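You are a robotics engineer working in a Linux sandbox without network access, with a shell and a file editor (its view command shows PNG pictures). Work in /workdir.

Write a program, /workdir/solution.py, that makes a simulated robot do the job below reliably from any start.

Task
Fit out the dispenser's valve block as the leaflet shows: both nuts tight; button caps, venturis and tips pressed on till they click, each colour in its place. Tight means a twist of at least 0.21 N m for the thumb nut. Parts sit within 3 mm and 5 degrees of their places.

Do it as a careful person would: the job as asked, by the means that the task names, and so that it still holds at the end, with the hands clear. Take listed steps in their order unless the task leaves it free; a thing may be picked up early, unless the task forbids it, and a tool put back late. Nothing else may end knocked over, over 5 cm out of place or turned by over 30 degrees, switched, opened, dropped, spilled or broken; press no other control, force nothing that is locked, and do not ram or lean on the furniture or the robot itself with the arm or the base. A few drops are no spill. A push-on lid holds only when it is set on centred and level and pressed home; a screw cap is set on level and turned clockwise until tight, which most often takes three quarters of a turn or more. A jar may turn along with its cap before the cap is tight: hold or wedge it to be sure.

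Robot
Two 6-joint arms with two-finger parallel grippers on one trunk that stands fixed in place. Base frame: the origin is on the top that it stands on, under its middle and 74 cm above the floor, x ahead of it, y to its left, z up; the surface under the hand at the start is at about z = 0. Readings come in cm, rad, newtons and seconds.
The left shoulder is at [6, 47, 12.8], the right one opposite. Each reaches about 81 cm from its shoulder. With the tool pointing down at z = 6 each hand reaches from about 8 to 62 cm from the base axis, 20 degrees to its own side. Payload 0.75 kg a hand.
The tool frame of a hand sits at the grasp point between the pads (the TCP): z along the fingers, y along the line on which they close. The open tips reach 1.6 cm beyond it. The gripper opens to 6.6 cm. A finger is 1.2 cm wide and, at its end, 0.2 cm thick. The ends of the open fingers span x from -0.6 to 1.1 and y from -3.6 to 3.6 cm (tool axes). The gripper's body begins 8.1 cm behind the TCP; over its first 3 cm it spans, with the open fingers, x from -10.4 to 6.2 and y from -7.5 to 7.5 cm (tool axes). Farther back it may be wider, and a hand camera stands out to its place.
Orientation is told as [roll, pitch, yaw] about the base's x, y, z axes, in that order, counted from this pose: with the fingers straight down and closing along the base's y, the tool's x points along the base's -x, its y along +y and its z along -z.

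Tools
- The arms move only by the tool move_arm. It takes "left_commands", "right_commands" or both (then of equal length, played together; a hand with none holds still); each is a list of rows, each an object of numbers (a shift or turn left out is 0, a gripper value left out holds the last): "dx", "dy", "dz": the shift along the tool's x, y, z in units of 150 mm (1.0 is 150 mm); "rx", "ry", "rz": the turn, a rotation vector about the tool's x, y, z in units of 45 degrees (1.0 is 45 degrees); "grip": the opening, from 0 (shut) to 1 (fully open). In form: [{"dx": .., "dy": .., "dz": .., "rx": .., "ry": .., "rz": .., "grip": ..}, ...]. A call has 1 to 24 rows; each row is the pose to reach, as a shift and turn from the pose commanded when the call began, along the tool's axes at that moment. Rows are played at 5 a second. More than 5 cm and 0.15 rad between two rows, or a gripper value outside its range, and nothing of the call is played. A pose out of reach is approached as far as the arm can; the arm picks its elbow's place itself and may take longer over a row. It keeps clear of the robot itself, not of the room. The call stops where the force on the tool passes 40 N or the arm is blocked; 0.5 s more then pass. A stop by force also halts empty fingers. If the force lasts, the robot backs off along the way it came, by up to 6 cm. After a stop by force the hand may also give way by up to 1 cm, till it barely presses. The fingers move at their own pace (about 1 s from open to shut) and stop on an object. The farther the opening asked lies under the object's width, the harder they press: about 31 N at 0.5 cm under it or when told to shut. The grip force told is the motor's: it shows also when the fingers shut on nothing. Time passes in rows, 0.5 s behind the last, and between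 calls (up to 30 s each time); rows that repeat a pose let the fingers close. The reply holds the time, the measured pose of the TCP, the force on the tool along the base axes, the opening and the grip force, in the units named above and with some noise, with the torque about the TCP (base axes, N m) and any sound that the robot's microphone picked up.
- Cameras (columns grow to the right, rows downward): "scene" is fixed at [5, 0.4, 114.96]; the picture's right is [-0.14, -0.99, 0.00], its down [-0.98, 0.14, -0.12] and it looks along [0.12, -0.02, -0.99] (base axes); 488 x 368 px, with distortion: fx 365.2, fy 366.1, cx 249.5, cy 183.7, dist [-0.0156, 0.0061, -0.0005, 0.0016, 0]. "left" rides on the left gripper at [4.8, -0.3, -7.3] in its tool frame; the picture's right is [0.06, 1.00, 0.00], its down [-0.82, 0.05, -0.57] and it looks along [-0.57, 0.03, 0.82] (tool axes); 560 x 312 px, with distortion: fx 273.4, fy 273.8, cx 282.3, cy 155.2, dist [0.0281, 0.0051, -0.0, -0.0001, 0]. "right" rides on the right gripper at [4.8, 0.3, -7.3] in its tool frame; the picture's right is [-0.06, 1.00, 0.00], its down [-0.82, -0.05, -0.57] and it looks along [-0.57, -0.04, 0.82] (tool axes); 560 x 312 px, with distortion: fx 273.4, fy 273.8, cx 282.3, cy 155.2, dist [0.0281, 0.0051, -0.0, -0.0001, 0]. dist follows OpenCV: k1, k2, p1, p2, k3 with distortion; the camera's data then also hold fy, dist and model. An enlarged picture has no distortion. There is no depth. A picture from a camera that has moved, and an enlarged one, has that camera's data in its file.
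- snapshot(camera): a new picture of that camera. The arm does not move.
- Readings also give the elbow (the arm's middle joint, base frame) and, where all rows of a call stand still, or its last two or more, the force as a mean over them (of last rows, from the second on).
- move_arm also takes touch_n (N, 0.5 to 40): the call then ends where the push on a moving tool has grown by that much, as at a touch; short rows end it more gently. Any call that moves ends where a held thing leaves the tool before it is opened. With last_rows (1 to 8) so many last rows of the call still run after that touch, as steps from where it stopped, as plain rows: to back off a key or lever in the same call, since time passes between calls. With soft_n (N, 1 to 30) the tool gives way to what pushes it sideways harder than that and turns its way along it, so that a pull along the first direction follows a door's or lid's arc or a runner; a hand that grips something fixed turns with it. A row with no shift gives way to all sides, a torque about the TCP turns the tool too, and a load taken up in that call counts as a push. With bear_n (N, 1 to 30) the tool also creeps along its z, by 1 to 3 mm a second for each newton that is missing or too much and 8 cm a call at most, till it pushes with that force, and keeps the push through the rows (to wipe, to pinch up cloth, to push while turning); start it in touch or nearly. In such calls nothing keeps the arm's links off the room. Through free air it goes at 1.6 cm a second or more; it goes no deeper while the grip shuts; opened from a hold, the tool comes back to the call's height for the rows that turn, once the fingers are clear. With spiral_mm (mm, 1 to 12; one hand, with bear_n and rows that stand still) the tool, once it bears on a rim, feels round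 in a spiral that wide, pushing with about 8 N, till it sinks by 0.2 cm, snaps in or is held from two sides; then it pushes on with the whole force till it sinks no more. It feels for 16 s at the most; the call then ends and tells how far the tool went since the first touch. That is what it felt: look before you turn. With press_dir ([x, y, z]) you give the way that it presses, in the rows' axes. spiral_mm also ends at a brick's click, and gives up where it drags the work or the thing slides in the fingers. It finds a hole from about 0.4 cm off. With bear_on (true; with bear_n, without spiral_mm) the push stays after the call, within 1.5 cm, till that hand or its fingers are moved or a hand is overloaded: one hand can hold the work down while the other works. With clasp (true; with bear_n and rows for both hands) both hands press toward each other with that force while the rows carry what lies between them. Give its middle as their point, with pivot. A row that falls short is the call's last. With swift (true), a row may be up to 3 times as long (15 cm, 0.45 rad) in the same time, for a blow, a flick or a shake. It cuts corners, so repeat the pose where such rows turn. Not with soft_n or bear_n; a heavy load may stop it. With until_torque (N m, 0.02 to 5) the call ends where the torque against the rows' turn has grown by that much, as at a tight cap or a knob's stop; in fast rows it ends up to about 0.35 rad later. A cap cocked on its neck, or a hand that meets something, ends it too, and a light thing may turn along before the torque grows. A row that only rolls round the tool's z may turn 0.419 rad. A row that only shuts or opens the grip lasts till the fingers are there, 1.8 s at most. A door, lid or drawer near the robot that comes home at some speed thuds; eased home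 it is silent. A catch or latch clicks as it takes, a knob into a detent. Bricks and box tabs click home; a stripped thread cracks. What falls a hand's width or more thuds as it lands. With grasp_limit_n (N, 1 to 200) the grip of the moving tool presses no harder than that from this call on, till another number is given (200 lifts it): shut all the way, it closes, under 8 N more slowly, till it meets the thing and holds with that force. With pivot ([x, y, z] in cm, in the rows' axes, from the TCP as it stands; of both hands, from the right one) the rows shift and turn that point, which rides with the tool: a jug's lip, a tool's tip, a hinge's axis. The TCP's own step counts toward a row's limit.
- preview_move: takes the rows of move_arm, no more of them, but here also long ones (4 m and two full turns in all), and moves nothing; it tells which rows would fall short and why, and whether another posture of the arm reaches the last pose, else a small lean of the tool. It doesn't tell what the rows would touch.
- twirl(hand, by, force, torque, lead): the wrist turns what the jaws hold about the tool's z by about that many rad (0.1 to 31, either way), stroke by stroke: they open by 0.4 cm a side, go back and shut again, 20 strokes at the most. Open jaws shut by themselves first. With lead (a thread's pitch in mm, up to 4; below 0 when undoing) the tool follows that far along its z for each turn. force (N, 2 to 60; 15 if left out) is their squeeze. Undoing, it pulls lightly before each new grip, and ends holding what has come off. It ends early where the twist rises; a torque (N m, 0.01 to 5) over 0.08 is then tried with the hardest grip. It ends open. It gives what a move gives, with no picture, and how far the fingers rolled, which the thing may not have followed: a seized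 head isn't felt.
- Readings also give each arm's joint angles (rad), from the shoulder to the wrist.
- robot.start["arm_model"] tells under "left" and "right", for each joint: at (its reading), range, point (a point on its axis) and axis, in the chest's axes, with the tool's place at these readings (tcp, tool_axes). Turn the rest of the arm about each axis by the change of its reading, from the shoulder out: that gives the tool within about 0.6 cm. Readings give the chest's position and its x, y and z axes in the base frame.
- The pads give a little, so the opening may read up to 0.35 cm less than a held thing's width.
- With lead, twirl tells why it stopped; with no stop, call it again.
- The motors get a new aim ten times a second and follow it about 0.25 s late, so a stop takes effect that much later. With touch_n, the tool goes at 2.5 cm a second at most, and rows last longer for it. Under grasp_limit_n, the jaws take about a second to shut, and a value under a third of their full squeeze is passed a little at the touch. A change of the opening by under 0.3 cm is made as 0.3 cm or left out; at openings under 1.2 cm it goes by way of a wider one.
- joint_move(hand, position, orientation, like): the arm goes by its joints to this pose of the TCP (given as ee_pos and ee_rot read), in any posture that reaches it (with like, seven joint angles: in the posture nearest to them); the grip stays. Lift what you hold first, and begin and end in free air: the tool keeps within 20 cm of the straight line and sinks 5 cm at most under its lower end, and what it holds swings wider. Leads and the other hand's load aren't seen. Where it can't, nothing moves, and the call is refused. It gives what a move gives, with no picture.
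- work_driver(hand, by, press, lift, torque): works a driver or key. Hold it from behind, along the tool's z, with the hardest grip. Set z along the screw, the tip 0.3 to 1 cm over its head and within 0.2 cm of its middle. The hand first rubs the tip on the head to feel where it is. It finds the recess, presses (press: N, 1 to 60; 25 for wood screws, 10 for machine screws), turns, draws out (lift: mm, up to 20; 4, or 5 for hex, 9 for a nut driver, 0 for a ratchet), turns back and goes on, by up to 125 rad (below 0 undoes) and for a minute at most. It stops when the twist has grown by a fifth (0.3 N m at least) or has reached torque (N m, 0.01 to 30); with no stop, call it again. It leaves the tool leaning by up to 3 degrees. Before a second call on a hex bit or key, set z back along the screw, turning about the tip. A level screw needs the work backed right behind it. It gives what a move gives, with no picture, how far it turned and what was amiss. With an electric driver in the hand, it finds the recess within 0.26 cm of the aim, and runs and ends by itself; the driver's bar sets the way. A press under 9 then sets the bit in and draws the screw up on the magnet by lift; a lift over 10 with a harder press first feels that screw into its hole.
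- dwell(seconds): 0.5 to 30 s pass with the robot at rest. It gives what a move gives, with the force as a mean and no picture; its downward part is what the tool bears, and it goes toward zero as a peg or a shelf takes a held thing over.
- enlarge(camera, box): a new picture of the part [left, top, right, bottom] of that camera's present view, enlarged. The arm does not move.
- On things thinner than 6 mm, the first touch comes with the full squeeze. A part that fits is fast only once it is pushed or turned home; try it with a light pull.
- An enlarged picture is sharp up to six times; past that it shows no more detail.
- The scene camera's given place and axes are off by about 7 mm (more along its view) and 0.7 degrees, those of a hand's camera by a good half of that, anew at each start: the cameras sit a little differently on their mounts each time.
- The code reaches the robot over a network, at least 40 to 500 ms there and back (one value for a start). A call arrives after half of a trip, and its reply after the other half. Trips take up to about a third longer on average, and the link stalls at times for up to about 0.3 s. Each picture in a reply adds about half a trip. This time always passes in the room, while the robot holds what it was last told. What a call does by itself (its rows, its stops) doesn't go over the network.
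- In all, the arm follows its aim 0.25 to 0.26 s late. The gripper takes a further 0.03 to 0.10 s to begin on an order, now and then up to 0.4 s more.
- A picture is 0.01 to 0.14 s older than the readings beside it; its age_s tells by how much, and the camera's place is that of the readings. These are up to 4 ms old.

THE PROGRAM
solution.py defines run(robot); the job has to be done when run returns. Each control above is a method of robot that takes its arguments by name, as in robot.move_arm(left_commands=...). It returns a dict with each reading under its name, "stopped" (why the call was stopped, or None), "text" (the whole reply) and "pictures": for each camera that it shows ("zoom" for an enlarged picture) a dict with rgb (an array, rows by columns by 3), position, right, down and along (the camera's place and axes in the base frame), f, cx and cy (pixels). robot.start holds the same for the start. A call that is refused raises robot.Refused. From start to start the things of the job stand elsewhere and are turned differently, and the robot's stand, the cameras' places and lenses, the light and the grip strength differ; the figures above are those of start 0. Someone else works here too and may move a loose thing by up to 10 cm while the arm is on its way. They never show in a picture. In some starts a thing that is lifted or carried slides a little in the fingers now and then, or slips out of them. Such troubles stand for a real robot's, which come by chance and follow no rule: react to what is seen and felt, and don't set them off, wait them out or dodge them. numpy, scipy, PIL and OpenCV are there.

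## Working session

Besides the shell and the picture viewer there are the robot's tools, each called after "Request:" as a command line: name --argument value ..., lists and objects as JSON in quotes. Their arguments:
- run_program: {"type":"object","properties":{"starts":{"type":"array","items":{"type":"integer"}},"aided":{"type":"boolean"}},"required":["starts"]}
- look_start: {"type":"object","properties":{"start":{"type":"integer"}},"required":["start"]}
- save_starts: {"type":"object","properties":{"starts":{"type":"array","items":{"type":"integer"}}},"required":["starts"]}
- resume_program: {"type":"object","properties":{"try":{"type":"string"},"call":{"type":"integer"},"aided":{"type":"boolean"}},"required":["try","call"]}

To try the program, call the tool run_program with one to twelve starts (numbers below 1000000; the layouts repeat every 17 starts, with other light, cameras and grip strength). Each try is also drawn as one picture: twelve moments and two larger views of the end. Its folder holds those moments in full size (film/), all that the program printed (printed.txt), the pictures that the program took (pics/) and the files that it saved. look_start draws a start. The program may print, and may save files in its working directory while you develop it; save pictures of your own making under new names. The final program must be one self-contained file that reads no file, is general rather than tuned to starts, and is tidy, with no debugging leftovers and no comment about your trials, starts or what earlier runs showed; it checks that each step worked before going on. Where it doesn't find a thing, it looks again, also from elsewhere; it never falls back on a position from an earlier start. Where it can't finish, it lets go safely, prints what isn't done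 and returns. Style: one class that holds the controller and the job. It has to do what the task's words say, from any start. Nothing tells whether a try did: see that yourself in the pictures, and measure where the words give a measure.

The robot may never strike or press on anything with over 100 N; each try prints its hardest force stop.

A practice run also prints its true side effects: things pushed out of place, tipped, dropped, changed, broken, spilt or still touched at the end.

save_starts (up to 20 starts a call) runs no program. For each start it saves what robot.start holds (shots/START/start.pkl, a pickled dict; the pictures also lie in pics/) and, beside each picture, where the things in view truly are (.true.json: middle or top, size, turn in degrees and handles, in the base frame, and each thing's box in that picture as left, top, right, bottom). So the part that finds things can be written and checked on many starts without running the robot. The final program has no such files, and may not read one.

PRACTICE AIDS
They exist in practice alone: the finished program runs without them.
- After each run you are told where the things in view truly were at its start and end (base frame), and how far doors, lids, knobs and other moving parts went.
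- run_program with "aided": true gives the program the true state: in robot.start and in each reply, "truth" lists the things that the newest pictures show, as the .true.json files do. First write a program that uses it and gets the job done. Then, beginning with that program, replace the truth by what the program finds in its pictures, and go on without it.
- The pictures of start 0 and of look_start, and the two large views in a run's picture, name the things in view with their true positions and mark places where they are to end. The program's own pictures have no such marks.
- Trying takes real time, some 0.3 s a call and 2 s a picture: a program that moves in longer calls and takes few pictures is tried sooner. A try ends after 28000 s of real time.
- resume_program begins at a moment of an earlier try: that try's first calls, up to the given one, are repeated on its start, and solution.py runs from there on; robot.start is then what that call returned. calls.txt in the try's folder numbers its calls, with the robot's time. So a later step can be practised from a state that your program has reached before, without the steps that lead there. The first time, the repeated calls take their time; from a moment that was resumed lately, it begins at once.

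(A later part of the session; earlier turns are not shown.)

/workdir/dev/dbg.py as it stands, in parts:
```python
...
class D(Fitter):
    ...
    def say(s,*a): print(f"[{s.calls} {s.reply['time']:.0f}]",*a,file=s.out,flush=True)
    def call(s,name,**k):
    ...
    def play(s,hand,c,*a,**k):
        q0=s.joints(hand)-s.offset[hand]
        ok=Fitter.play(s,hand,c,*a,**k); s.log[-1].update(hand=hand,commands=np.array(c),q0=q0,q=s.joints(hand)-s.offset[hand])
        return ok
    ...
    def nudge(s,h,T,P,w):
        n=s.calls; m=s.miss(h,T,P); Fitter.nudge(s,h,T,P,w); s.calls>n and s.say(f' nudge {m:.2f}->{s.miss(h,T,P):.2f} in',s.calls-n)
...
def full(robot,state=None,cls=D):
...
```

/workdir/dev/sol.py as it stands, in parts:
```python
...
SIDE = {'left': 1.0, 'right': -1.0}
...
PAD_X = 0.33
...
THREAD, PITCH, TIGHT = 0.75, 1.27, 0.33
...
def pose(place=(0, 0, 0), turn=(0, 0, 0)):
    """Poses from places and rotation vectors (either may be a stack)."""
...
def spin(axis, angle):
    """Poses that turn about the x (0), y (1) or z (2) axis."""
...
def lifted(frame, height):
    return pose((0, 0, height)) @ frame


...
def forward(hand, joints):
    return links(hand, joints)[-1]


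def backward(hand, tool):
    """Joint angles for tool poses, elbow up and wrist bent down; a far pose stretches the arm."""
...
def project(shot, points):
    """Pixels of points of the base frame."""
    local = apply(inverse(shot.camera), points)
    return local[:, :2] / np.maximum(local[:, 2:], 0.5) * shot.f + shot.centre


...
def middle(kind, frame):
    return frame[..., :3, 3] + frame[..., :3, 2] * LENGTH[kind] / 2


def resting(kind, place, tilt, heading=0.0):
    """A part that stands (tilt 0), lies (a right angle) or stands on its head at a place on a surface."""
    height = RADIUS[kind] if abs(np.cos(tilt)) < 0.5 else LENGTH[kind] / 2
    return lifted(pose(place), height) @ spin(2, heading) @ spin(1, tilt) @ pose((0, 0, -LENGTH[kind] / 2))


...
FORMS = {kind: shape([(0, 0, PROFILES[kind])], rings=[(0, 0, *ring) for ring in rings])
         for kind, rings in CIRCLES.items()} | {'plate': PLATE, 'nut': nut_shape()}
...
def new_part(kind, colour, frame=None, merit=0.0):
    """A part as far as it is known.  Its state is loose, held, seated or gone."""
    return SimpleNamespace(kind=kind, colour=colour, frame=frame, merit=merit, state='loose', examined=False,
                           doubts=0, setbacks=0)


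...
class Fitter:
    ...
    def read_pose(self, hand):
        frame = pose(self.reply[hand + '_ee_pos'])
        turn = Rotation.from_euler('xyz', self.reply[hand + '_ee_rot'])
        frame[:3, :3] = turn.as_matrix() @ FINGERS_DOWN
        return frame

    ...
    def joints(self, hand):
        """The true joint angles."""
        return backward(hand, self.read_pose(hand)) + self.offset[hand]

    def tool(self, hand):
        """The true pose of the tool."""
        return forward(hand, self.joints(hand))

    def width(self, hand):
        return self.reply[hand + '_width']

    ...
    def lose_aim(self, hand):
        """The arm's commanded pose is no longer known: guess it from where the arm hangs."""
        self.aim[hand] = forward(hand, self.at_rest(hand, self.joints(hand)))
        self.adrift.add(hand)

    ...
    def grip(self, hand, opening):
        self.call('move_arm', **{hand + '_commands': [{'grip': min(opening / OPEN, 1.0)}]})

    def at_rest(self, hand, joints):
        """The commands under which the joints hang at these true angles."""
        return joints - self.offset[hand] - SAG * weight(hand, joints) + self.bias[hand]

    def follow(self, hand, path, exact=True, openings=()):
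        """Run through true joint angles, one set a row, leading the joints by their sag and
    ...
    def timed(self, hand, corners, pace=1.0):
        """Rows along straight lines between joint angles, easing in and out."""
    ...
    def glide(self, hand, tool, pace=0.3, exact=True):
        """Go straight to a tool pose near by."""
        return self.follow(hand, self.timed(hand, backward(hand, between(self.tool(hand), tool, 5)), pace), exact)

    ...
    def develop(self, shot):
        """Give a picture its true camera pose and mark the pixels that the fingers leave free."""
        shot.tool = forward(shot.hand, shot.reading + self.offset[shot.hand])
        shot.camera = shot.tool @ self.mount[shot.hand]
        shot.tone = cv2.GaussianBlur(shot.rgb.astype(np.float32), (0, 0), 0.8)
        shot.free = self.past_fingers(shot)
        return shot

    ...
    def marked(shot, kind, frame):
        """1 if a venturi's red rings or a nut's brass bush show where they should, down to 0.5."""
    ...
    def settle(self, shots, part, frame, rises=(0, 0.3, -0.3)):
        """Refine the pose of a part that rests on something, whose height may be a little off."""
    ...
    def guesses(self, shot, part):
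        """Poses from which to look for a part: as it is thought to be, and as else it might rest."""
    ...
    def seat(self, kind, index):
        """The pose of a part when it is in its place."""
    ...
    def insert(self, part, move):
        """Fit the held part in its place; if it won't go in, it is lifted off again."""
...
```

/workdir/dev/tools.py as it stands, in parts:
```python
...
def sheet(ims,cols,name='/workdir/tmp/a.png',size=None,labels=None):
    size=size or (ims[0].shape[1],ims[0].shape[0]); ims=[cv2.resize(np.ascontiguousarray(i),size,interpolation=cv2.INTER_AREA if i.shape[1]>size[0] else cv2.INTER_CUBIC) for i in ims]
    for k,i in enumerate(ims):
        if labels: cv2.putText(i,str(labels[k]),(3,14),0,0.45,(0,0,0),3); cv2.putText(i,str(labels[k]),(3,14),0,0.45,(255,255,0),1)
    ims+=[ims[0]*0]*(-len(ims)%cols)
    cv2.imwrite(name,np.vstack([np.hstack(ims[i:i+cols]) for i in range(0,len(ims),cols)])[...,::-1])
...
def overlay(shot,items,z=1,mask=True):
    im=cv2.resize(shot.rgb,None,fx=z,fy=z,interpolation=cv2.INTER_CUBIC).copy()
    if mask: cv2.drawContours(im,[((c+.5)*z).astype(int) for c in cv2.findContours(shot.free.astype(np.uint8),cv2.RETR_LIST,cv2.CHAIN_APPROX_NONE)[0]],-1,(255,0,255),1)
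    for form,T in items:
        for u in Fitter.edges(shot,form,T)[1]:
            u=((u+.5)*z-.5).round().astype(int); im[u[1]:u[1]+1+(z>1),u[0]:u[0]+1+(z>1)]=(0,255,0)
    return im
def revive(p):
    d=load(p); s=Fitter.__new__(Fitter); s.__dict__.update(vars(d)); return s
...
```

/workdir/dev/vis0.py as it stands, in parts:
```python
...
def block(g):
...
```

```bash
cd /workdir; awk '/enter True/{f=1} f' runs/028_start15/log.txt | cut -c1-200
```

```text
[274 480] enter True 0.73
[274 480] start pad [-0.03  0.26  1.62] q6 -0.697 aim -0.698 F [0.0, -0.8, 5.1] M [-0.1, 0.01, -0.03] 2.5 29.2 []
[277 487]  nudge 0.08->0.06 in 1
[277 487] centred pad [-0.02 -0.06  1.46] q6 -2.269 aim -2.267 F [0.8, 0.8, -0.2] M [-0.07, 0.06, -0.03] 3.79 0.1 []
[278 488] shut 0 pad [-0.04  0.02  1.43] q6 -2.269 aim -2.267 F [1.0, 1.5, 0.4] M [-0.03, -0.04, 0.02] 2.5 29.0 []
[279 494] turned pad [-0.03  0.04  1.37] q6 2.436 aim 2.446 F [1.5, 1.9, -0.6] M [-0.11, -0.04, 0.01] 2.5 28.8 []
[281 498] back pad [-0.02 -0.07  1.37] q6 -2.255 aim -2.267 F [-0.9, 0.1, -0.8] M [0.1, -0.07, -0.02] 3.79 0.1 []
[282 499] shut 1 pad [-0.05  0.02  1.4 ] q6 -2.264 aim -2.267 F [0.4, 1.0, 0.2] M [-0.07, 0.01, 0.02] 2.5 29.2 []
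[283 506] turned pad [-0.03  0.02  1.3 ] q6 2.435 aim 2.446 F [0.9, 1.4, -0.7] M [-0.12, 0.01, 0.03] 2.5 29.2 []
[285 510] back pad [ 0.01 -0.07  1.32] q6 -2.257 aim -2.267 F [0.3, 0.6, 0.1] M [0.03, 0.0, -0.01] 3.79 0.1 []
[286 511] shut 2 pad [0.04 0.01 1.31] q6 -2.268 aim -2.267 F [-0.4, 1.1, 0.0] M [0.02, -0.07, 0.02] 2.5 29.5 []
[287 518] turned pad [-0.04  0.08  1.25] q6 2.437 aim 2.446 F [1.3, 1.7, 0.8] M [-0.1, -0.02, 0.02] 2.5 29.2 []
[289 522] back pad [-0.01 -0.08  1.25] q6 -2.264 aim -2.267 F [-0.1, 0.2, -0.6] M [0.05, -0.04, 0.01] 3.79 0.1 []
[290 524] shut 3 pad [-0.01  0.    1.25] q6 -2.267 aim -2.267 F [0.3, 3.3, -0.3] M [-0.19, 0.07, 0.01] 2.5 29.0 []
[291 529] turned pad [-0.01  0.02  1.18] q6 2.436 aim 2.446 F [-0.3, 0.4, 0.6] M [-0.07, -0.08, 0.05] 2.5 28.9 []
[293 533] back pad [0.05 0.03 1.21] q6 -2.262 aim -2.267 F [1.2, 2.4, 1.3] M [-0.1, 0.02, 0.0] 3.8 0.1 []
[294 534] shut 4 pad [0.05 0.04 1.21] q6 -2.261 aim -2.267 F [1.5, 1.7, 0.7] M [-0.04, -0.01, 0.01] 2.5 29.1 []
[295 540] turned pad [-0.02  0.07  1.08] q6 2.439 aim 2.446 F [2.4, 1.8, 0.1] M [-0.13, -0.02, 0.01] 2.5 28.9 []
[297 544] back pad [0.02 0.02 1.08] q6 -2.262 aim -2.267 F [0.7, 0.1, 0.4] M [-0.05, 0.08, 0.02] 3.8 0.1 []
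[298 546] shut 5 pad [0.02 0.03 1.08] q6 -2.264 aim -2.267 F [-1.1, -0.8, -0.7] M [0.08, -0.1, 0.0] 2.5 28.9 []
[299 551] turned pad [-0.04  0.05  1.01] q6 2.441 aim 2.446 F [-1.2, -0.7, 0.4] M [-0.04, -0.1, 0.02] 2.5 28.9 []
[301 555] back pad [-0.02  0.01  1.01] q6 -2.263 aim -2.267 F [0.4, -0.2, 0.2] M [-0.07, 0.03, 0.0] 3.8 0.0 []
[302 556] shut 6 pad [-0.03  0.03  1.02] q6 -2.267 aim -2.267 F [-0.9, -1.5, -0.5] M [0.16, -0.14, 0.0] 2.5 28.4 []
[303 562] turned pad [-0.02  0.02  0.95] q6 2.438 aim 2.446 F [-0.4, -0.8, 0.4] M [0.02, -0.17, 0.02] 2.5 29.0 []
[305 566] back pad [0.03 0.01 0.96] q6 -2.259 aim -2.267 F [0.7, 0.1, -0.1] M [-0.04, 0.1, -0.08] 3.8 0.0 []
[306 567] shut 7 pad [0.04 0.03 0.96] q6 -2.268 aim -2.267 F [-0.5, -0.7, 1.0] M [-0.24, -0.02, -0.07] 2.5 29.0 []
[307 569]  slow pad [0.04 0.   0.95] q6 -1.881 aim -1.874 F [-1.7, -0.9, 0.1] M [0.21, -0.16, 0.06] 2.5 29.3 []
[308 571]  slow pad [ 0.03 -0.02  0.95] q6 -1.494 aim -1.481 F [-2.7, -2.3, 0.9] M [0.13, -0.24, 0.06] 2.5 29.8 []
[309 573]  slow pad [ 0.01 -0.03  0.94] q6 -1.101 aim -1.089 F [-2.1, -1.0, 0.0] M [0.1, -0.27, 0.04] 2.5 28.9 []
[310 576]  slow pad [-0.01 -0.04  0.93] q6 -0.708 aim -0.696 F [-2.9, -1.8, 1.0] M [-0.01, -0.27, 0.01] 2.5 28.8 []
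[311 578]  slow pad [-0.03 -0.05  0.94] q6 -0.317 aim -0.303 F [-1.3, -1.0, 0.2] M [-0.05, -0.23, 0.07] 2.5 29.1 []
[312 580]  slow pad [-0.05 -0.04  0.93] q6 0.079 aim 0.089 F [-1.4, -2.1, -0.5] M [0.01, -0.16, 0.0] 2.5 29.2 []
[313 582]  slow pad [-0.07 -0.02  0.92] q6 0.472 aim 0.482 F [-1.3, 0.0, 0.0] M [-0.14, -0.07, 0.07] 2.5 28.9 []
[314 584]  slow pad [-0.08 -0.    0.92] q6 0.858 aim 0.875 F [-1.0, -1.8, -0.4] M [0.11, -0.09, 0.07] 2.5 29.0 []
[315 587]  slow pad [-0.08  0.03  0.9 ] q6 1.26 aim 1.267 F [-0.5, -0.2, -1.3] M [0.02, -0.11, 0.06] 2.5 29.3 []
[316 589]  slow pad [-0.07  0.05  0.89] q6 1.649 aim 1.66 F [-1.1, 0.1, -0.4] M [-0.03, -0.1, 0.05] 2.5 28.7 []
[317 591]  slow pad [-0.06  0.07  0.88] q6 2.045 aim 2.053 F [-0.3, -0.5, 0.0] M [-0.14, 0.0, 0.04] 2.5 29.0 []
[318 593]  slow pad [-0.04  0.07  0.88] q6 2.428 aim 2.446 F [0.9, 0.7, -0.2] M [-0.15, -0.1, 0.11] 2.5 29.2 []
[320 598] back pad [0.04 0.05 0.82] q6 -2.263 aim -2.267 F [-0.6, -0.3, 0.6] M [-0.07, 0.01, -0.02] 3.8 0.0 []
[321 599] shut 8 pad [0.04 0.03 0.82] q6 -2.268 aim -2.267 F [1.5, 1.3, 2.3] M [-0.24, 0.06, 0.01] 2.5 28.9 []
[322 600] TEXT move_arm stopped in row 3 (right hand): the torque grew by the amount asked; the commanded pose is now the measured one stopped in row 3 (right hand): the torque grew by the amount aske
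[322 600]  slow pad [0.04 0.02 0.82] q6 -2.165 aim -1.874 F [0.3, -2.0, 0.0] M [0.17, -0.13, -0.05] 2.5 28.7 []
[323 604] dwell pad [0.04 0.02 0.82] q6 -2.171 aim -1.874 F [-1.0, -2.2, 0.3] M [0.2, -0.08, 0.0] 2.5 28.6 []
[324 605]  step 0 pad [0.04 0.02 0.82] q6 -2.156 aim -1.834 F [-1.2, -1.8, -0.1] M [0.15, -0.09, 0.16] 2.5 29.0 []
[325 606]  step 1 pad [0.04 0.02 0.82] q6 -2.123 aim -1.794 F [-0.7, -1.2, 0.8] M [0.21, -0.17, 0.15] 2.5 29.5 []
[326 607]  step 2 pad [0.04 0.02 0.82] q6 -2.084 aim -1.754 F [-2.3, -1.6, 0.0] M [0.19, -0.2, 0.2] 2.5 28.9 []
[327 608]  step 3 pad [0.04 0.02 0.82] q6 -2.046 aim -1.714 F [-1.2, -1.9, 0.5] M [0.26, -0.12, 0.29] 2.5 29.1 []
[328 609]  step 4 pad [0.05 0.01 0.82] q6 -2.015 aim -1.674 F [-0.8, -2.6, 0.2] M [0.16, -0.1, 0.27] 2.5 29.5 []
[329 610]  step 5 pad [0.05 0.01 0.82] q6 -1.979 aim -1.634 F [-1.5, -1.7, 0.9] M [0.2, -0.11, 0.32] 2.5 29.3 []
[330 611]  step 6 pad [0.05 0.01 0.82] q6 -1.942 aim -1.594 F [-0.9, -1.7, 0.0] M [0.13, -0.05, 0.38] 2.5 29.5 []
[331 612]  step 7 pad [0.05 0.01 0.82] q6 -1.908 aim -1.554 F [-1.1, -1.5, 0.5] M [-0.02, 0.06, 0.4] 2.5 29.1 []
[332 616] dwell pad [ 0.06 -0.    0.82] q6 -1.889 aim -1.554 F [-0.4, -1.5, 0.6] M [-0.14, 0.04, 0.22] 2.51 29.2 []
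[333 617]  step 8 pad [ 0.06 -0.    0.82] q6 -1.868 aim -1.514 F [-0.2, -1.3, -0.3] M [0.01, 0.03, 0.47] 2.51 28.9 []
[334 618]  step 9 pad [ 0.08 -0.    0.82] q6 -1.831 aim -1.474 F [0.3, -1.0, 0.7] M [0.05, 0.01, 0.43] 2.52 28.5 []
[335 619]  step 10 pad [ 0.13 -0.03  0.85] q6 -1.784 aim -1.434 F [1.1, -1.0, 3.3] M [-0.07, 0.12, 0.39] 2.54 28.8 []
[336 620]  step 11 pad [ 0.16 -0.07  0.85] q6 -1.745 aim -1.394 F [1.0, -1.2, 0.0] M [0.05, -0.13, 0.41] 2.56 28.9 []
[337 621]  step 12 pad [ 0.18 -0.09  0.84] q6 -1.7 aim -1.354 F [-0.6, -2.2, 0.0] M [0.15, -0.06, 0.39] 2.57 29.0 []
[338 622]  step 13 pad [ 0.22 -0.11  0.84] q6 -1.659 aim -1.314 F [2.0, -1.1, 3.7] M [-0.11, 0.04, 0.34] 2.59 29.1 []
[339 623]  step 14 pad [ 0.27 -0.15  0.85] q6 -1.615 aim -1.274 F [1.0, -2.6, 0.0] M [0.12, -0.13, 0.35] 2.6 28.9 []
[340 624]  step 15 pad [ 0.32 -0.25  0.85] q6 -1.551 aim -1.234 F [-0.3, -1.7, 0.6] M [0.17, -0.06, 0.17] 2.57 29.5 []
[341 628] dwell pad [ 0.32 -0.26  0.85] q6 -1.547 aim -1.234 F [1.0, -2.4, -0.1] M [0.18, -0.1, 0.08] 2.57 28.7 []
[342 628]  step 16 pad [ 0.34 -0.27  0.85] q6 -1.533 aim -1.194 F [0.1, -3.4, 4.0] M [0.05, -0.06, 0.29] 2.57 28.7 []
[343 630]  step 17 pad [ 0.37 -0.36  0.85] q6 -1.479 aim -1.154 F [-0.8, -4.2, 3.1] M [-0.01, -0.09, 0.16] 2.53 29.5 []
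[344 630]  step 18 pad [ 0.37 -0.45  0.83] q6 -1.431 aim -1.114 F [-1.9, -6.2, 3.4] M [0.06, 0.01, 0.05] 2.47 28.4 []
[345 632]  step 19 pad [ 0.39 -0.52  0.84] q6 -1.391 aim -1.074 F [-2.3, -7.7, 1.0] M [0.1, -0.13, 0.09] 2.44 28.8 []
[346 633]  step 20 pad [ 0.39 -0.57  0.83] q6 -1.351 aim -1.034 F [-2.2, -6.7, 1.9] M [0.09, -0.04, 0.18] 2.41 29.1 []
[347 634]  step 21 pad [ 0.39 -0.6   0.82] q6 -1.327 aim -0.994 F [-1.8, -5.4, 6.8] M [-0.06, -0.05, 0.19] 2.4 28.7 []
[348 635]  step 22 pad [ 0.41 -0.67  0.82] q6 -1.292 aim -0.954 F [-3.4, -8.4, 7.4] M [0.08, 0.0, 0.26] 2.39 28.7 []
[349 636]  step 23 pad [ 0.41 -0.71  0.82] q6 -1.255 aim -0.914 F [-3.3, -8.8, 7.0] M [0.15, -0.02, 0.29] 2.38 28.6 []
[350 639] dwell pad [ 0.39 -0.75  0.82] q6 -1.245 aim -0.914 F [-2.1, -5.6, 3.6] M [-0.02, -0.03, 0.18] 2.38 29.0 []
[351 640]  step 24 pad [ 0.39 -0.77  0.82] q6 -1.228 aim -0.874 F [-2.4, -8.0, 5.0] M [0.02, -0.09, 0.34] 2.38 29.2 []
[352 641]  step 25 pad [ 0.4  -0.83  0.8 ] q6 -1.175 aim -0.834 F [-3.0, -10.4, 4.2] M [0.01, -0.03, 0.27] 2.35 29.0 []
[353 642]  step 26 pad [ 0.39 -0.86  0.8 ] q6 -1.149 aim -0.794 F [-3.0, -8.8, 4.1] M [0.01, -0.06, 0.37] 2.36 29.1 []
[354 643]  step 27 pad [ 0.38 -0.94  0.82] q6 -1.088 aim -0.754 F [-4.6, -11.9, 1.5] M [-0.06, -0.09, 0.23] 2.33 28.9 []
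[355 644]  step 28 pad [ 0.35 -0.99  0.81] q6 -1.051 aim -0.714 F [-5.7, -13.2, 8.2] M [0.02, 0.12, 0.33] 2.3 28.8 []
[356 646]  step 29 pad [ 0.27 -1.14  0.79] q6 -0.98 aim -0.674 F [-8.1, -14.2, 8.4] M [0.04, 0.06, -0.03] 2.14 28.8 []
[357 646]  step 30 pad [ 0.24 -1.19  0.79] q6 -0.951 aim -0.634 F [-9.1, -15.1, 11.0] M [-0.04, 0.12, 0.08] 2.09 28.8 []
[358 648]  step 31 pad [ 0.2  -1.21  0.8 ] q6 -0.911 aim -0.594 F [-8.8, -14.9, 10.9] M [0.03, 0.13, 0.09] 2.02 29.0 []
[359 651] dwell pad [ 0.19 -1.23  0.79] q6 -0.904 aim -0.594 F [-7.3, -14.7, 9.0] M [-0.11, 0.16, 0.01] 2.0 28.7 []
[360 652]  step 32 pad [ 0.16 -1.26  0.78] q6 -0.875 aim -0.554 F [-8.8, -16.4, 10.7] M [0.03, 0.15, 0.15] 1.96 29.1 []
[361 653]  step 33 pad [ 0.1  -1.33  0.78] q6 -0.834 aim -0.514 F [-11.2, -18.4, 8.6] M [0.04, 0.04, 0.16] 1.9 29.4 []
[362 654]  step 34 pad [ 0.06 -1.37  0.78] q6 -0.796 aim -0.474 F [-9.9, -17.6, 6.3] M [0.02, 0.02, 0.15] 1.85 29.1 []
[363 655]  step 35 pad [ 0.05 -1.39  0.74] q6 -0.766 aim -0.434 F [-12.8, -19.8, 11.9] M [-0.05, 0.07, 0.29] 1.82 29.5 []
[364 656]  step 36 pad [ 0.01 -1.43  0.74] q6 -0.729 aim -0.394 F [-12.9, -21.3, 10.9] M [0.02, 0.05, 0.35] 1.79 28.8 []
[365 657]  step 37 pad [-0.03 -1.47  0.77] q6 -0.691 aim -0.354 F [-12.5, -20.1, 8.1] M [0.02, 0.02, 0.31] 1.76 29.1 []
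[366 658]  step 38 pad [-0.1  -1.52  0.75] q6 -0.637 aim -0.314 F [-15.2, -22.1, 8.6] M [-0.01, 0.05, 0.16] 1.7 29.1 []
[367 659]  step 39 pad [-0.25 -1.61  0.72] q6 -0.584 aim -0.274 F [-16.4, -22.4, 13.6] M [0.01, 0.05, 0.03] 1.45 28.9 []
[368 663] dwell pad [-0.27 -1.63  0.71] q6 -0.58 aim -0.274 F [-17.2, -22.4, 12.0] M [0.0, 0.04, 0.03] 1.38 28.9 []
[370 664] open pad [-0.01 -0.2   0.9 ] q6 -0.575 aim -0.274 F [-0.8, -1.3, 0.4] M [-0.08, 0.06, 0.04] 4.48 0.1 []
[370 664] END real 122 [('plate', 0), ('strainer', 0), ('strainer', 1), ('strainer', 2), ('strainer', 3)]
```

```bash
cd /workdir
cat > solution.py <<'E'
import sys
sys.path.insert(0,'/workdir/dev')
from dbg import *
class Done(BaseException): pass
class X(D):
    def st(s,h,S,*a,pic=False):
        r=dict(s.reply); T=s.tool(h); p=(T@pose((0,0,1.05)))[:3,3]-S[:3,3]
        if pic: s.call('snapshot',camera=h)
        s.say(*a,'pad',p,'q6',round(s.joints(h)[5],3),'aim',round(backward(h,s.aim[h])[5]+s.offset[h][5],3),'F',r[h+'_contact_force'],'M',r[h+'_moment'][2],s.reply[h+'_moment'][2],s.width(h),[(t['centre'],t['yaw']) for t in s.reply.get('truth',[]) if 'nut' in t['name']][:1] if pic else '')
    def roll(s,h,angle,n,dz=0,**k):
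        rows=[dict(rz=angle*(i+1)/n/(np.pi/4),dz=dz*(i+1)/n/15) for i in range(n)]
        s.call('move_arm',**{h+'_commands':rows},**k)
        s.aim[h]=s.aim[h]@pose((0,0,dz),(0,0,angle))
        if s.reply['stopped']: s.aim[h]=s.read_pose(h)
        return not s.reply['stopped']
    def screw_down(s,h):
        part=s.held[h]; S=s.seat('nut',int(s.tool(h)[1,3]<s.block[1,3])); m=-SIDE[h]
        s.grip(h,3.8)
        T=S@pose((0,0,THREAD+0.8+1.05),(0,np.pi,0))
        q=backward(h,T); q6=s.joints(h)[5]; q6-=m*np.pi/4*np.floor((m*q6+2.9)/(np.pi/4)); q[5]=q6
        s.follow(h,s.timed(h,[s.joints(h),q]))
        T=forward(h,q); s.nudge(h,T,[(0,0,1)],0.07); s.st(h,S,'centred',pic=True)
        for k in range(10):
            s.grip(h,0)
            ok=s.roll(h,1.25*np.pi+np.pi/4*(k>1),24,0.127*0.75,until_torque=0.12); s.st(h,S,'turned',pic=k>5)
            if not ok: break
            s.grip(h,3.8); s.roll(h,-1.25*np.pi-np.pi/4*(k>1),12)
        s.grip(h,3.8); s.st(h,S,'open',pic=True)
        q=backward(h,S@pose((0,0,0.8+1.05),(0,np.pi,0))); q[5]=s.joints(h)[5]; T=forward(h,q)
        off=pose((-PAD_X,0,0))
        s.glide(h,lifted(T@off,0.5)); s.glide(h,T@off); s.nudge(h,T@off,[(0,0,1)],0.07); s.grip(h,0); s.st(h,S,'regrip',pic=True)
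        for j in range(1,26):
            a=0.05*j
            s.play(h,[s.at_rest(h,backward(h,T@spin(2,b)@off)) for b in (a-0.025,a)]); s.st(h,S,' step',j,pic=True)
            if j%8==7: s.call('dwell',seconds=3); s.st(h,S,'dwell',pic=True)
        s.grip(h,4.5); s.st(h,S,'open',pic=True)
        raise Done
def run(robot):
    try: full(robot,'/workdir/runs/027_start15/cp255.pkl',X)
    except Done: pass
E
```

```text
(no output)
```

Request:
resume_program --try "027_start15" --call 255 --aided true

```text
start 15: the program ran to its end; ended at 641 s after 131 calls; force stops 0; side effects: none; picture: runs/029_start15/film.png
truly, at the start (base frame, cm): inlet strainer middle [46.1, 31.0, 1.4], turned -72.0 degrees; inlet strainer middle [41.5, 48.6, 1.4], turned -16.0 degrees; inlet strainer middle [16.0, 36.3, 1.4], turned -163.0 degrees; inlet strainer middle [29.9, 47.7, 1.4], turned -11.0 degrees; retaining plate middle [43.3, -0.3, 1.8], turned -83.0 degrees; venturi middle [36.1, 42.4, 1.2], turned -174.0 degrees; metering tip middle [42.5, -49.3, 0.7], turned 3.0 degrees; button cap middle [25.6, -21.0, 0.9], turned -112.0 degrees; venturi middle [15.1, 24.4, 1.2], turned 31.0 degrees; metering tip middle [26.2, -31.7, 0.7], turned -125.0 degrees; button cap middle [37.3, -10.5, 0.9], turned 95.0 degrees; venturi middle [19.9, 16.9, 1.2], turned 83.0 degrees; metering tip middle [48.0, -22.4, 0.7], turned -137.0 degrees; button cap middle [40.1, -32.8, 2.7], turned -87.0 degrees; venturi middle [51.4, 33.4, 1.2], turned -82.0 degrees; button cap middle [32.3, -31.2, 2.7], turned -68.0 degrees
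truly, at the end (base frame, cm): retaining plate middle [32.1, -1.4, 7.3], turned -90.0 degrees; venturi middle [36.1, 42.4, 1.2], turned -174.0 degrees; metering tip middle [42.5, -49.3, 0.7], turned 3.0 degrees; button cap middle [25.6, -21.0, 0.9], turned -112.0 degrees; venturi middle [15.1, 24.4, 1.2], turned 31.0 degrees; metering tip middle [26.2, -31.7, 0.7], turned -125.0 degrees; button cap middle [37.3, -10.5, 0.9], turned 95.0 degrees; venturi middle [19.9, 16.9, 1.2], turned 83.0 degrees; metering tip middle [48.0, -22.4, 0.7], turned -137.0 degrees; button cap middle [40.1, -32.8, 2.7], turned -87.0 degrees; venturi middle [51.4, 33.4, 1.2], turned -82.0 degrees; metering tip middle [50.2, -28.7, 0.8], turned 51.0 degrees; button cap middle [32.3, -31.2, 2.7], turned -68.0 degrees; thumb nut middle [32.1, -16.1, 8.4], turned 125.0 degrees; plate rest middle [43.3, -0.3, 0.7], turned -83.0 degrees; tip board middle [36.9, -34.8, 0.9], turned -90.0 degrees
```

```bash
cd /workdir; awk '/enter True/{f=1} f' runs/029_start15/log.txt | grep -v snapshot | cut -c1-200
```

```text
[275 482] enter True 0.72
[278 489]  nudge 0.19->0.03 in 1
[279 489] centred pad [-0.01 -0.03  1.51] q6 -2.274 aim -2.273 F [0.1, 0.0, -0.8] M 0.02 0.02 3.82 [([33.0, -49.3, 0.8], 66.0)]
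[281 496] turned pad [-0.05  0.04  1.43] q6 1.648 aim 1.654 F [1.8, 2.7, 1.8] M 0.05 0.05 2.5 
[285 508] turned pad [ 0.02 -0.02  1.38] q6 1.643 aim 1.654 F [0.3, 0.8, 0.8] M 0.06 0.06 2.5 
[289 520] turned pad [-0.05  0.04  1.31] q6 2.434 aim 2.439 F [1.3, 2.5, 0.1] M 0.05 0.05 2.5 
[293 531] turned pad [ 0.01 -0.04  1.22] q6 2.432 aim 2.439 F [-0.3, 0.0, 2.8] M 0.0 0.0 2.5 
[297 542] turned pad [-0.03  0.02  1.17] q6 2.429 aim 2.439 F [1.6, 1.0, 0.6] M 0.04 0.04 2.5 
[301 552] turned pad [-0.04  0.02  1.06] q6 2.427 aim 2.439 F [1.2, 2.1, -0.4] M 0.03 0.03 2.5 
[306 564] turned pad [-0.03  0.02  0.97] q6 2.429 aim 2.439 F [1.0, 1.1, -0.4] M 0.04 0.04 2.5 [([33.0, -49.3, 0.8], 66.0)]
[311 575] turned pad [-0.01 -0.04  0.91] q6 2.431 aim 2.439 F [-0.6, -0.8, 2.9] M 0.01 0.01 2.5 [([33.0, -49.3, 0.8], 66.0)]
[315 583] TEXT move_arm stopped in row 11 (right hand): the torque grew by the amount asked; the commanded pose is now the measured one stopped in row 11 (right hand): the torque grew by the amount as
[316 583] turned pad [-0.01  0.02  0.85] q6 -0.547 aim -0.547 F [-0.5, -0.5, 0.1] M -0.19 -0.19 2.5 [([33.0, -49.3, 0.8], 66.0)]
[318 584] open pad [-0.01  0.02  0.86] q6 -0.578 aim -0.547 F [-1.3, -0.7, 0.2] M 0.0 0.0 3.79 [([33.0, -49.3, 0.8], 66.0)]
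[326 597]  nudge 0.25->0.14 in 6
[328 598] regrip pad [0.04 0.46 1.15] q6 -0.589 aim -0.567 F [2.3, 2.0, -0.4] M -0.01 -0.01 2.5 [([33.0, -49.3, 0.8], 66.0)]
[330 599]  step 1 pad [0.04 0.46 1.15] q6 -0.572 aim -0.518 F [2.3, 1.4, 0.2] M 0.21 0.21 2.5 [([33.0, -49.3, 0.8], 66.0)]
[332 600]  step 2 pad [0.06 0.46 1.15] q6 -0.528 aim -0.468 F [0.8, 0.5, 0.3] M 0.28 0.28 2.5 [([33.0, -49.3, 0.8], 66.0)]
[334 601]  step 3 pad [0.08 0.46 1.15] q6 -0.486 aim -0.418 F [0.4, -0.2, -0.3] M 0.3 0.3 2.5 [([33.0, -49.3, 0.8], 66.0)]
[336 602]  step 4 pad [0.1  0.46 1.15] q6 -0.438 aim -0.369 F [1.5, 0.6, 0.3] M 0.33 0.33 2.5 [([33.0, -49.3, 0.8], 66.0)]
[338 604]  step 5 pad [0.11 0.45 1.15] q6 -0.397 aim -0.319 F [0.3, -1.1, -0.4] M 0.36 0.36 2.5 [([33.0, -49.3, 0.8], 66.0)]
[340 605]  step 6 pad [0.13 0.45 1.15] q6 -0.35 aim -0.269 F [0.8, 0.0, -0.2] M 0.44 0.44 2.5 [([33.0, -49.3, 0.8], 66.0)]
[342 606]  step 7 pad [0.13 0.41 1.17] q6 -0.304 aim -0.22 F [-0.4, -0.7, -0.5] M 0.48 0.48 2.5 [([33.0, -49.3, 0.8], 66.0)]
[344 610] dwell pad [0.14 0.41 1.17] q6 -0.285 aim -0.22 F [0.4, -0.6, 0.0] M 0.3 0.3 2.5 [([33.0, -49.3, 0.8], 66.0)]
[346 611]  step 8 pad [0.15 0.42 1.17] q6 -0.259 aim -0.17 F [1.5, 0.2, -0.1] M 0.48 0.48 2.51 [([33.0, -49.3, 0.8], 66.0)]
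[348 612]  step 9 pad [0.18 0.42 1.17] q6 -0.222 aim -0.121 F [1.4, 0.5, -0.4] M 0.58 0.58 2.51 [([33.0, -49.3, 0.8], 66.0)]
[350 613]  step 10 pad [0.21 0.45 1.16] q6 -0.172 aim -0.071 F [1.0, -0.4, 0.0] M 0.6 0.6 2.52 [([33.0, -49.3, 0.8], 66.0)]
[352 615]  step 11 pad [0.25 0.46 1.17] q6 -0.12 aim -0.021 F [2.0, -0.9, 0.1] M 0.6 0.6 2.54 [([33.0, -49.3, 0.8], 66.0)]
[354 616]  step 12 pad [0.29 0.48 1.18] q6 -0.069 aim 0.028 F [4.0, 3.4, -0.6] M 0.57 0.57 2.58 [([33.0, -49.3, 0.8], 66.0)]
[356 617]  step 13 pad [0.36 0.5  1.16] q6 -0.015 aim 0.078 F [2.7, 1.7, 0.6] M 0.52 0.52 2.62 [([33.0, -49.3, 0.8], 66.0)]
[358 618]  step 14 pad [0.42 0.54 1.19] q6 0.046 aim 0.127 F [5.2, 4.2, -0.2] M 0.43 0.43 2.64 [([33.0, -49.3, 0.8], 66.0)]
[360 619]  step 15 pad [0.47 0.56 1.19] q6 0.086 aim 0.177 F [5.6, 5.6, -0.1] M 0.47 0.47 2.65 [([33.0, -49.3, 0.8], 66.0)]
[362 623] dwell pad [0.48 0.53 1.17] q6 0.101 aim 0.177 F [3.0, 3.5, -0.4] M 0.36 0.36 2.65 [([33.0, -49.3, 0.8], 66.0)]
[364 624]  step 16 pad [0.52 0.54 1.18] q6 0.139 aim 0.227 F [7.5, 6.4, -3.1] M 0.51 0.51 2.66 [([33.0, -49.3, 0.8], 66.0)]
[366 626]  step 17 pad [0.61 0.57 1.2 ] q6 0.188 aim 0.276 F [6.6, 6.5, -3.7] M 0.44 0.44 2.66 [([33.0, -49.3, 0.8], 66.0)]
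[368 627]  step 18 pad [0.72 0.56 1.19] q6 0.245 aim 0.326 F [8.1, 8.0, -2.4] M 0.38 0.38 2.66 [([33.0, -49.3, 0.8], 66.0)]
[370 628]  step 19 pad [0.88 0.54 1.2 ] q6 0.327 aim 0.375 F [7.0, 6.7, -3.9] M 0.15 0.15 2.58 [([33.0, -49.3, 0.8], 66.0)]
[372 629]  step 20 pad [0.94 0.5  1.2 ] q6 0.363 aim 0.425 F [8.9, 8.3, -5.5] M 0.22 0.22 2.54 [([33.0, -49.3, 0.8], 66.0)]
[374 631]  step 21 pad [1.03 0.47 1.24] q6 0.409 aim 0.475 F [10.3, 9.3, -2.0] M 0.21 0.21 2.51 [([33.0, -49.3, 0.8], 66.0)]
[376 632]  step 22 pad [1.11 0.44 1.24] q6 0.455 aim 0.524 F [10.8, 9.1, -1.2] M 0.26 0.26 2.5 [([33.0, -49.3, 0.8], 66.0)]
[378 633]  step 23 pad [1.15 0.43 1.24] q6 0.498 aim 0.574 F [11.6, 9.6, -0.4] M 0.26 0.26 2.48 [([33.0, -49.3, 0.8], 66.0)]
[380 637] dwell pad [1.17 0.42 1.24] q6 0.51 aim 0.574 F [9.5, 7.8, 0.8] M 0.23 0.23 2.47 [([33.0, -49.3, 0.8], 66.0)]
[382 638]  step 24 pad [1.23 0.4  1.25] q6 0.55 aim 0.624 F [11.3, 7.5, -0.8] M 0.37 0.37 2.47 [([33.0, -49.3, 0.8], 66.0)]
[384 639]  step 25 pad [1.23 0.31 1.23] q6 0.623 aim 0.673 F [8.2, 7.7, 0.6] M 0.13 0.13 2.5 [([33.0, -49.3, 0.8], 66.0)]
[386 641] open pad [1.21 0.32 1.23] q6 0.628 aim 0.673 F [-1.2, -1.5, -0.5] M -0.03 -0.03 4.49 [([33.0, -49.3, 0.8], 66.0)]
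[386 641] END real 100 [('plate', 0), ('strainer', 0), ('strainer', 1), ('strainer', 2), ('strainer', 3)]
```

```bash
cd /workdir; python - <<'E'
s=open('solution.py').read()
s=s.replace("if 'nut' in t['name']][:1]","if 'nut' in t['name'] and t['centre'][2]>5]").replace("s.aim[h]=s.read_pose(h)","s.lose_aim(h)")
a=s.index("        s.grip(h,3.8); s.st(h,S,'open',pic=True)\n"); b=s.index("        raise Done")
s=s[:a]+'''        for tq in (0.15,0.2,0.25,0.3,0.35,0.4,0.5):
            s.grip(h,3.8); s.st(h,S,'open',pic=True)
            q=backward(h,S@pose((0,0,0.8+1.05),(0,np.pi,0))); q[5]=s.joints(h)[5]-0.05*m; T=forward(h,q)
            off=pose((-PAD_X,0,0))
            s.glide(h,lifted(T@off,0.5)); s.glide(h,T@off); s.nudge(h,T@off,[(0,0,1)],0.07); s.grip(h,0); s.st(h,S,'regrip',pic=True)
            rows=[dict(rz=0.03*(i+1)/(np.pi/4)) for i in range(24)]
            s.call('move_arm',**{h+'_commands':rows},pivot=[PAD_X,0,0],until_torque=tq); s.lose_aim(h); s.st(h,S,'TORQUE',tq,pic=True)
        s.grip(h,4.5); s.st(h,S,'open',pic=True)
'''+s[b:]
open('solution.py','w').write(s)
E
```

```text
(no output)
```

Request:
resume_program --try "027_start15" --call 255 --aided true

```text
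start 15: the program ran to its end; ended at 647 s after 122 calls; force stops 0; side effects: none; picture: runs/030_start15/film.png
truly, at the start (base frame, cm): inlet strainer middle [46.1, 31.0, 1.4], turned -72.0 degrees; inlet strainer middle [41.5, 48.6, 1.4], turned -16.0 degrees; inlet strainer middle [16.0, 36.3, 1.4], turned -163.0 degrees; inlet strainer middle [29.9, 47.7, 1.4], turned -11.0 degrees; retaining plate middle [43.3, -0.3, 1.8], turned -83.0 degrees; venturi middle [36.1, 42.4, 1.2], turned -174.0 degrees; metering tip middle [42.5, -49.3, 0.7], turned 3.0 degrees; button cap middle [25.6, -21.0, 0.9], turned -112.0 degrees; venturi middle [15.1, 24.4, 1.2], turned 31.0 degrees; metering tip middle [26.2, -31.7, 0.7], turned -125.0 degrees; button cap middle [37.3, -10.5, 0.9], turned 95.0 degrees; venturi middle [19.9, 16.9, 1.2], turned 83.0 degrees; metering tip middle [48.0, -22.4, 0.7], turned -137.0 degrees; button cap middle [40.1, -32.8, 2.7], turned -87.0 degrees; venturi middle [51.4, 33.4, 1.2], turned -82.0 degrees; button cap middle [32.3, -31.2, 2.7], turned -68.0 degrees
truly, at the end (base frame, cm): retaining plate middle [32.1, -1.4, 7.3], turned -90.0 degrees; venturi middle [36.1, 42.4, 1.2], turned -174.0 degrees; metering tip middle [42.5, -49.3, 0.7], turned 3.0 degrees; button cap middle [25.6, -21.0, 0.9], turned -112.0 degrees; venturi middle [15.1, 24.4, 1.2], turned 31.0 degrees; metering tip middle [26.2, -31.7, 0.7], turned -125.0 degrees; button cap middle [37.3, -10.5, 0.9], turned 95.0 degrees; venturi middle [19.9, 16.9, 1.2], turned 83.0 degrees; metering tip middle [48.0, -22.4, 0.7], turned -137.0 degrees; button cap middle [40.1, -32.8, 2.7], turned -87.0 degrees; venturi middle [51.4, 33.4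, 1.2], turned -82.0 degrees; metering tip middle [50.2, -28.7, 0.8], turned 51.0 degrees; button cap middle [32.3, -31.2, 2.7], turned -68.0 degrees; thumb nut middle [32.1, -16.1, 8.4], turned 133.0 degrees; plate rest middle [43.3, -0.3, 0.7], turned -83.0 degrees; tip board middle [36.9, -34.8, 0.9], turned -90.0 degrees
```

```bash
cd /workdir; awk '/enter True/{f=1} f' runs/030_start15/log.txt | grep -v snapshot | cut -c1-170
```

```text
[275 482] enter True 0.64
[278 488]  nudge 0.07->0.07 in 1
[279 488] centred pad [ 0.   -0.06  1.48] q6 -2.277 aim -2.27 F [1.2, 1.5, -0.3] M 0.0 0.0 3.82 []
[281 496] turned pad [-0.04  0.03  1.39] q6 1.645 aim 1.657 F [2.5, 3.1, -0.1] M 0.03 0.03 2.5 
[285 507] turned pad [ 0.01 -0.02  1.36] q6 1.648 aim 1.657 F [0.4, 0.4, -0.5] M 0.02 0.02 2.5 
[289 518] turned pad [-0.01 -0.    1.29] q6 2.431 aim 2.442 F [-0.9, 0.3, -0.3] M 0.05 0.05 2.5 
[293 528] turned pad [-0.01 -0.01  1.24] q6 2.432 aim 2.442 F [1.1, 0.0, 0.4] M 0.05 0.05 2.5 
[297 539] turned pad [-0.03  0.02  1.16] q6 2.435 aim 2.442 F [-1.3, -1.6, 1.1] M -0.01 -0.01 2.5 
[301 550] turned pad [-0.02 -0.    1.08] q6 2.436 aim 2.442 F [-0.5, 0.8, 0.7] M 0.01 0.01 2.5 
[306 562] turned pad [-0.03  0.04  1.01] q6 2.435 aim 2.442 F [-0.6, -1.5, -0.5] M 0.02 0.02 2.5 [([32.1, -16.1, 8.5], 159.0)]
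[311 573] turned pad [-0.04  0.05  0.92] q6 2.438 aim 2.442 F [-0.9, -0.4, 0.9] M 0.05 0.05 2.5 [([32.1, -16.1, 8.4], -111.0)]
[315 581] TEXT move_arm stopped in row 11 (right hand): the torque grew by the amount asked; the commanded pose is now the measured one stopped in row 11 (right hand): th
[316 581] turned pad [-0.01  0.01  0.88] q6 -0.541 aim -0.542 F [0.0, -1.2, -0.4] M -0.17 -0.17 2.5 [([32.1, -16.1, 8.4], 149.0)]
[318 582] open pad [ 0.04 -0.03  0.88] q6 -0.559 aim -0.542 F [-0.6, -0.6, -0.5] M -0.02 -0.02 3.79 [([32.1, -16.1, 8.4], 149.0)]
[322 589]  nudge 0.08->0.05 in 2
[324 590] regrip pad [0.01 0.28 0.66] q6 -0.622 aim -0.603 F [0.3, 0.3, -0.3] M -0.09 -0.09 2.54 [([32.1, -16.1, 8.4], 150.0)]
[325 592] TEXT move_arm stopped in row 4 (right hand): the torque grew by the amount asked; the commanded pose is now the measured one stopped in row 4 (right hand): the 
[326 592] TORQUE 0.15 pad [0.02 0.28 0.66] q6 -0.563 aim -0.562 F [-1.5, -1.8, 0.7] M -0.12 -0.12 2.5 [([32.1, -16.1, 8.4], 149.0)]
[328 593] open pad [0.02 0.28 0.66] q6 -0.573 aim -0.562 F [-0.7, -1.4, 0.0] M 0.02 0.02 3.8 [([32.1, -16.1, 8.4], 149.0)]
[332 598] regrip pad [0.01 0.32 0.78] q6 -0.631 aim -0.617 F [0.5, 1.4, 2.7] M -0.04 -0.04 2.54 [([32.1, -16.1, 8.4], 149.0)]
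[333 600] TEXT move_arm stopped in row 5 (right hand): the torque grew by the amount asked; the commanded pose is now the measured one stopped in row 5 (right hand): the 
[334 600] TORQUE 0.2 pad [0.05 0.3  0.78] q6 -0.527 aim -0.526 F [-0.7, -0.7, 0.1] M -0.09 -0.09 2.5 [([32.1, -16.1, 8.4], 147.0)]
[336 601] open pad [0.05 0.3  0.79] q6 -0.535 aim -0.526 F [-0.8, -0.1, -0.2] M -0.03 -0.03 3.8 [([32.1, -16.1, 8.4], 147.0)]
[340 606] regrip pad [0.01 0.33 0.89] q6 -0.584 aim -0.58 F [-0.9, 0.1, 0.0] M -0.07 -0.07 2.54 [([32.1, -16.1, 8.4], 147.0)]
[341 608] TEXT move_arm stopped in row 6 (right hand): the torque grew by the amount asked; the commanded pose is now the measured one stopped in row 6 (right hand): the 
[342 608] TORQUE 0.25 pad [0.04 0.32 0.89] q6 -0.484 aim -0.483 F [-1.0, -0.5, -0.1] M -0.05 -0.05 2.51 [([32.1, -16.1, 8.4], 145.0)]
[344 609] open pad [0.04 0.33 0.89] q6 -0.484 aim -0.483 F [-0.7, -1.4, -0.1] M 0.05 0.05 3.82 [([32.1, -16.1, 8.4], 145.0)]
[347 614]  nudge 0.09->0.02 in 1
[349 615] regrip pad [0.02 0.32 0.81] q6 -0.53 aim -0.528 F [0.8, 0.6, 1.4] M -0.05 -0.05 2.53 [([32.1, -16.1, 8.4], 145.0)]
[350 618] TEXT move_arm stopped in row 6 (right hand): the torque grew by the amount asked; the commanded pose is now the measured one stopped in row 6 (right hand): the 
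[351 618] TORQUE 0.3 pad [0.05 0.29 0.81] q6 -0.424 aim -0.422 F [-0.5, -0.5, 0.4] M -0.04 -0.04 2.5 [([32.1, -16.1, 8.4], 142.0)]
[353 619] open pad [0.04 0.29 0.82] q6 -0.431 aim -0.422 F [-0.5, -0.7, -0.9] M 0.03 0.03 3.8 [([32.1, -16.1, 8.4], 142.0)]
[357 624] regrip pad [0.04 0.35 0.89] q6 -0.483 aim -0.475 F [1.1, 1.2, 2.0] M -0.06 -0.06 2.53 [([32.1, -16.1, 8.4], 142.0)]
[358 627] TEXT move_arm stopped in row 6 (right hand): the torque grew by the amount asked; the commanded pose is now the measured one stopped in row 6 (right hand): the 
[359 627] TORQUE 0.35 pad [0.07 0.33 0.89] q6 -0.382 aim -0.38 F [-0.9, -1.5, 0.3] M -0.07 -0.07 2.51 [([32.1, -16.1, 8.4], 140.0)]
[361 628] open pad [0.07 0.34 0.89] q6 -0.391 aim -0.38 F [0.0, 0.1, -0.5] M 0.02 0.02 3.82 [([32.1, -16.1, 8.4], 140.0)]
[365 633] regrip pad [0.07 0.31 0.88] q6 -0.444 aim -0.435 F [-1.1, -0.6, 1.1] M -0.04 -0.04 2.53 [([32.1, -16.1, 8.4], 140.0)]
[366 636] TEXT move_arm stopped in row 6 (right hand): the torque grew by the amount asked; the commanded pose is now the measured one stopped in row 6 (right hand): the 
[367 636] TORQUE 0.4 pad [0.1  0.3  0.89] q6 -0.338 aim -0.336 F [-1.0, -1.6, -0.8] M -0.01 -0.01 2.51 [([32.1, -16.1, 8.4], 138.0)]
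[369 637] open pad [0.1  0.31 0.89] q6 -0.347 aim -0.336 F [-1.9, -0.5, -0.3] M 0.02 0.02 3.82 [([32.1, -16.1, 8.4], 138.0)]
[373 642] regrip pad [0.05 0.32 0.78] q6 -0.4 aim -0.392 F [-1.7, -0.2, -0.1] M -0.06 -0.06 2.52 [([32.1, -16.1, 8.4], 138.0)]
[374 646] TEXT move_arm stopped in row 8 (right hand): the torque grew by the amount asked; the commanded pose is now the measured one stopped in row 8 (right hand): the 
[375 646] TORQUE 0.5 pad [0.1  0.22 0.79] q6 -0.241 aim -0.239 F [0.1, -0.6, -0.2] M 0.0 0.0 2.51 [([32.1, -16.1, 8.4], 133.0)]
[377 647] open pad [0.1  0.22 0.79] q6 -0.242 aim -0.239 F [-0.4, -1.0, -0.1] M 0.0 0.0 4.51 [([32.1, -16.1, 8.4], 133.0)]
[377 647] END real 113 [('plate', 0), ('strainer', 0), ('strainer', 1), ('strainer', 2), ('strainer', 3)]
```

```bash
cd /workdir
cat tmp/id.py; cat > tmp/n1.py <<'E'
import sys; sys.path.insert(0,'/workdir/dev'); sys.path.insert(0,'/workdir/tmp')
from tools import *
s=revive('027_start15/D.pkl'); s.parts=[]
sh=[s.develop(x) for x in s.shots if x.call in (303,304)]
part=new_part('nut','black',resting('nut',(33,-49.2,0),0))
ims=[]
for g in s.guesses(sh[0],part):
    f=s.settle(sh,part,g,(0,)); print(g[2,2].round(),middle('nut',g),middle('nut',f.frame),round(f.score,2),f.count,s.marked(sh[0],'nut',f.frame))
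    u=project(sh[1],[middle('nut',g)])[0]; im=overlay(sh[1],[(FORMS['nut'],f.frame)],3,False); ims.append(cv2.getRectSubPix(im,(420,420),tuple(map(float,u*3))))
sheet(ims[:12],4,size=(350,350))
E
python tmp/n1.py
```

```text
import sys,re,os; sys.path.insert(0,'/workdir/dev')
from tools import *
import dbg
def cases(run):
    d=revive(run+'/D.pkl'); by={sh.call:sh for sh in d.shots}; L=open(f'/workdir/runs/{run}/log.txt').read().splitlines()
    for i,l in enumerate(L):
        m=re.match(r'\[(\d+) \d+\] EXAMINE (\w+)/(\w+)\[([^\]]*)\]',l)
        if m and os.path.exists(f'/workdir/runs/{run}/cp{m[1]}.pkl'):
            s=Fitter.__new__(Fitter); s.__dict__.update(pickle.load(open(f'/workdir/runs/{run}/cp{m[1]}.pkl','rb')))
            c=np.array(m[4].split(),float); p=min(s.those('loose',m[2]),key=lambda p:norm(centre_of(p)-c))
            k=min((k for k in by if k>int(m[1])),default=None)
            if k and by[k].tag.startswith('examine'): yield int(m[1]),s,p,[s.develop(by[j]) for j in ((k,) if m[2]=='plate' else (k,k+1))]
if __name__=='__main__':
  for run in sys.argv[2:]:
    for call,s,p,shots in cases(run):
        if p.kind not in sys.argv[1] and sys.argv[1]!='all': continue
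        t=time.time(); R={}; old=dbg.tell(p)
        for g in s.guesses(shots[0],p):
            f=s.settle(shots,p,g); q=new_part(p.kind,p.colour,f.frame); key=dbg.tell(q).split(']')[1].split(':')[0]; key=(key if key[0]!='L' else 'L%d'%(round(int(key[1:])/30)*30))+'@%.0f'%centre_of(q)[2]
            R[key]=max(R.get(key,0),round(float(f.score*s.marked(shots[0],p.kind,f.frame)),2))
        t=time.time()-t; ok=s.identify(shots,p)
        print(run[4:],call,old,'->',ok and dbg.tell(p).split(']')[1].split(':')[0],'slant %.2f'%np.arccos((shots[0].camera[:3,3]-centre_of(p))[2]/norm(shots[0].camera[:3,3]-centre_of(p))),*[f'{k}:{v}' for k,v in sorted(R.items(),key=lambda kv:-kv[1])[:4]],'%.1fs'%t)
1.0 [ 33.   -49.2    0.75] [ 32.825 -49.036   0.628] 0.81 236 1.0
1.0 [ 33.   -49.2    0.75] [ 32.903 -49.16    0.756] 0.48 237 1.0
1.0 [ 33.   -49.2    0.75] [ 32.826 -49.037   0.629] 0.81 236 1.0
-1.0 [ 33.   -49.2    0.75] [ 33.113 -49.366   0.712] 0.52 319 1.0
-1.0 [ 33.   -49.2    0.75] [ 33.014 -49.287   0.753] 0.45 323 1.0
-1.0 [ 33.   -49.2    0.75] [ 33.082 -49.203   0.732] 0.43 319 1.0
```

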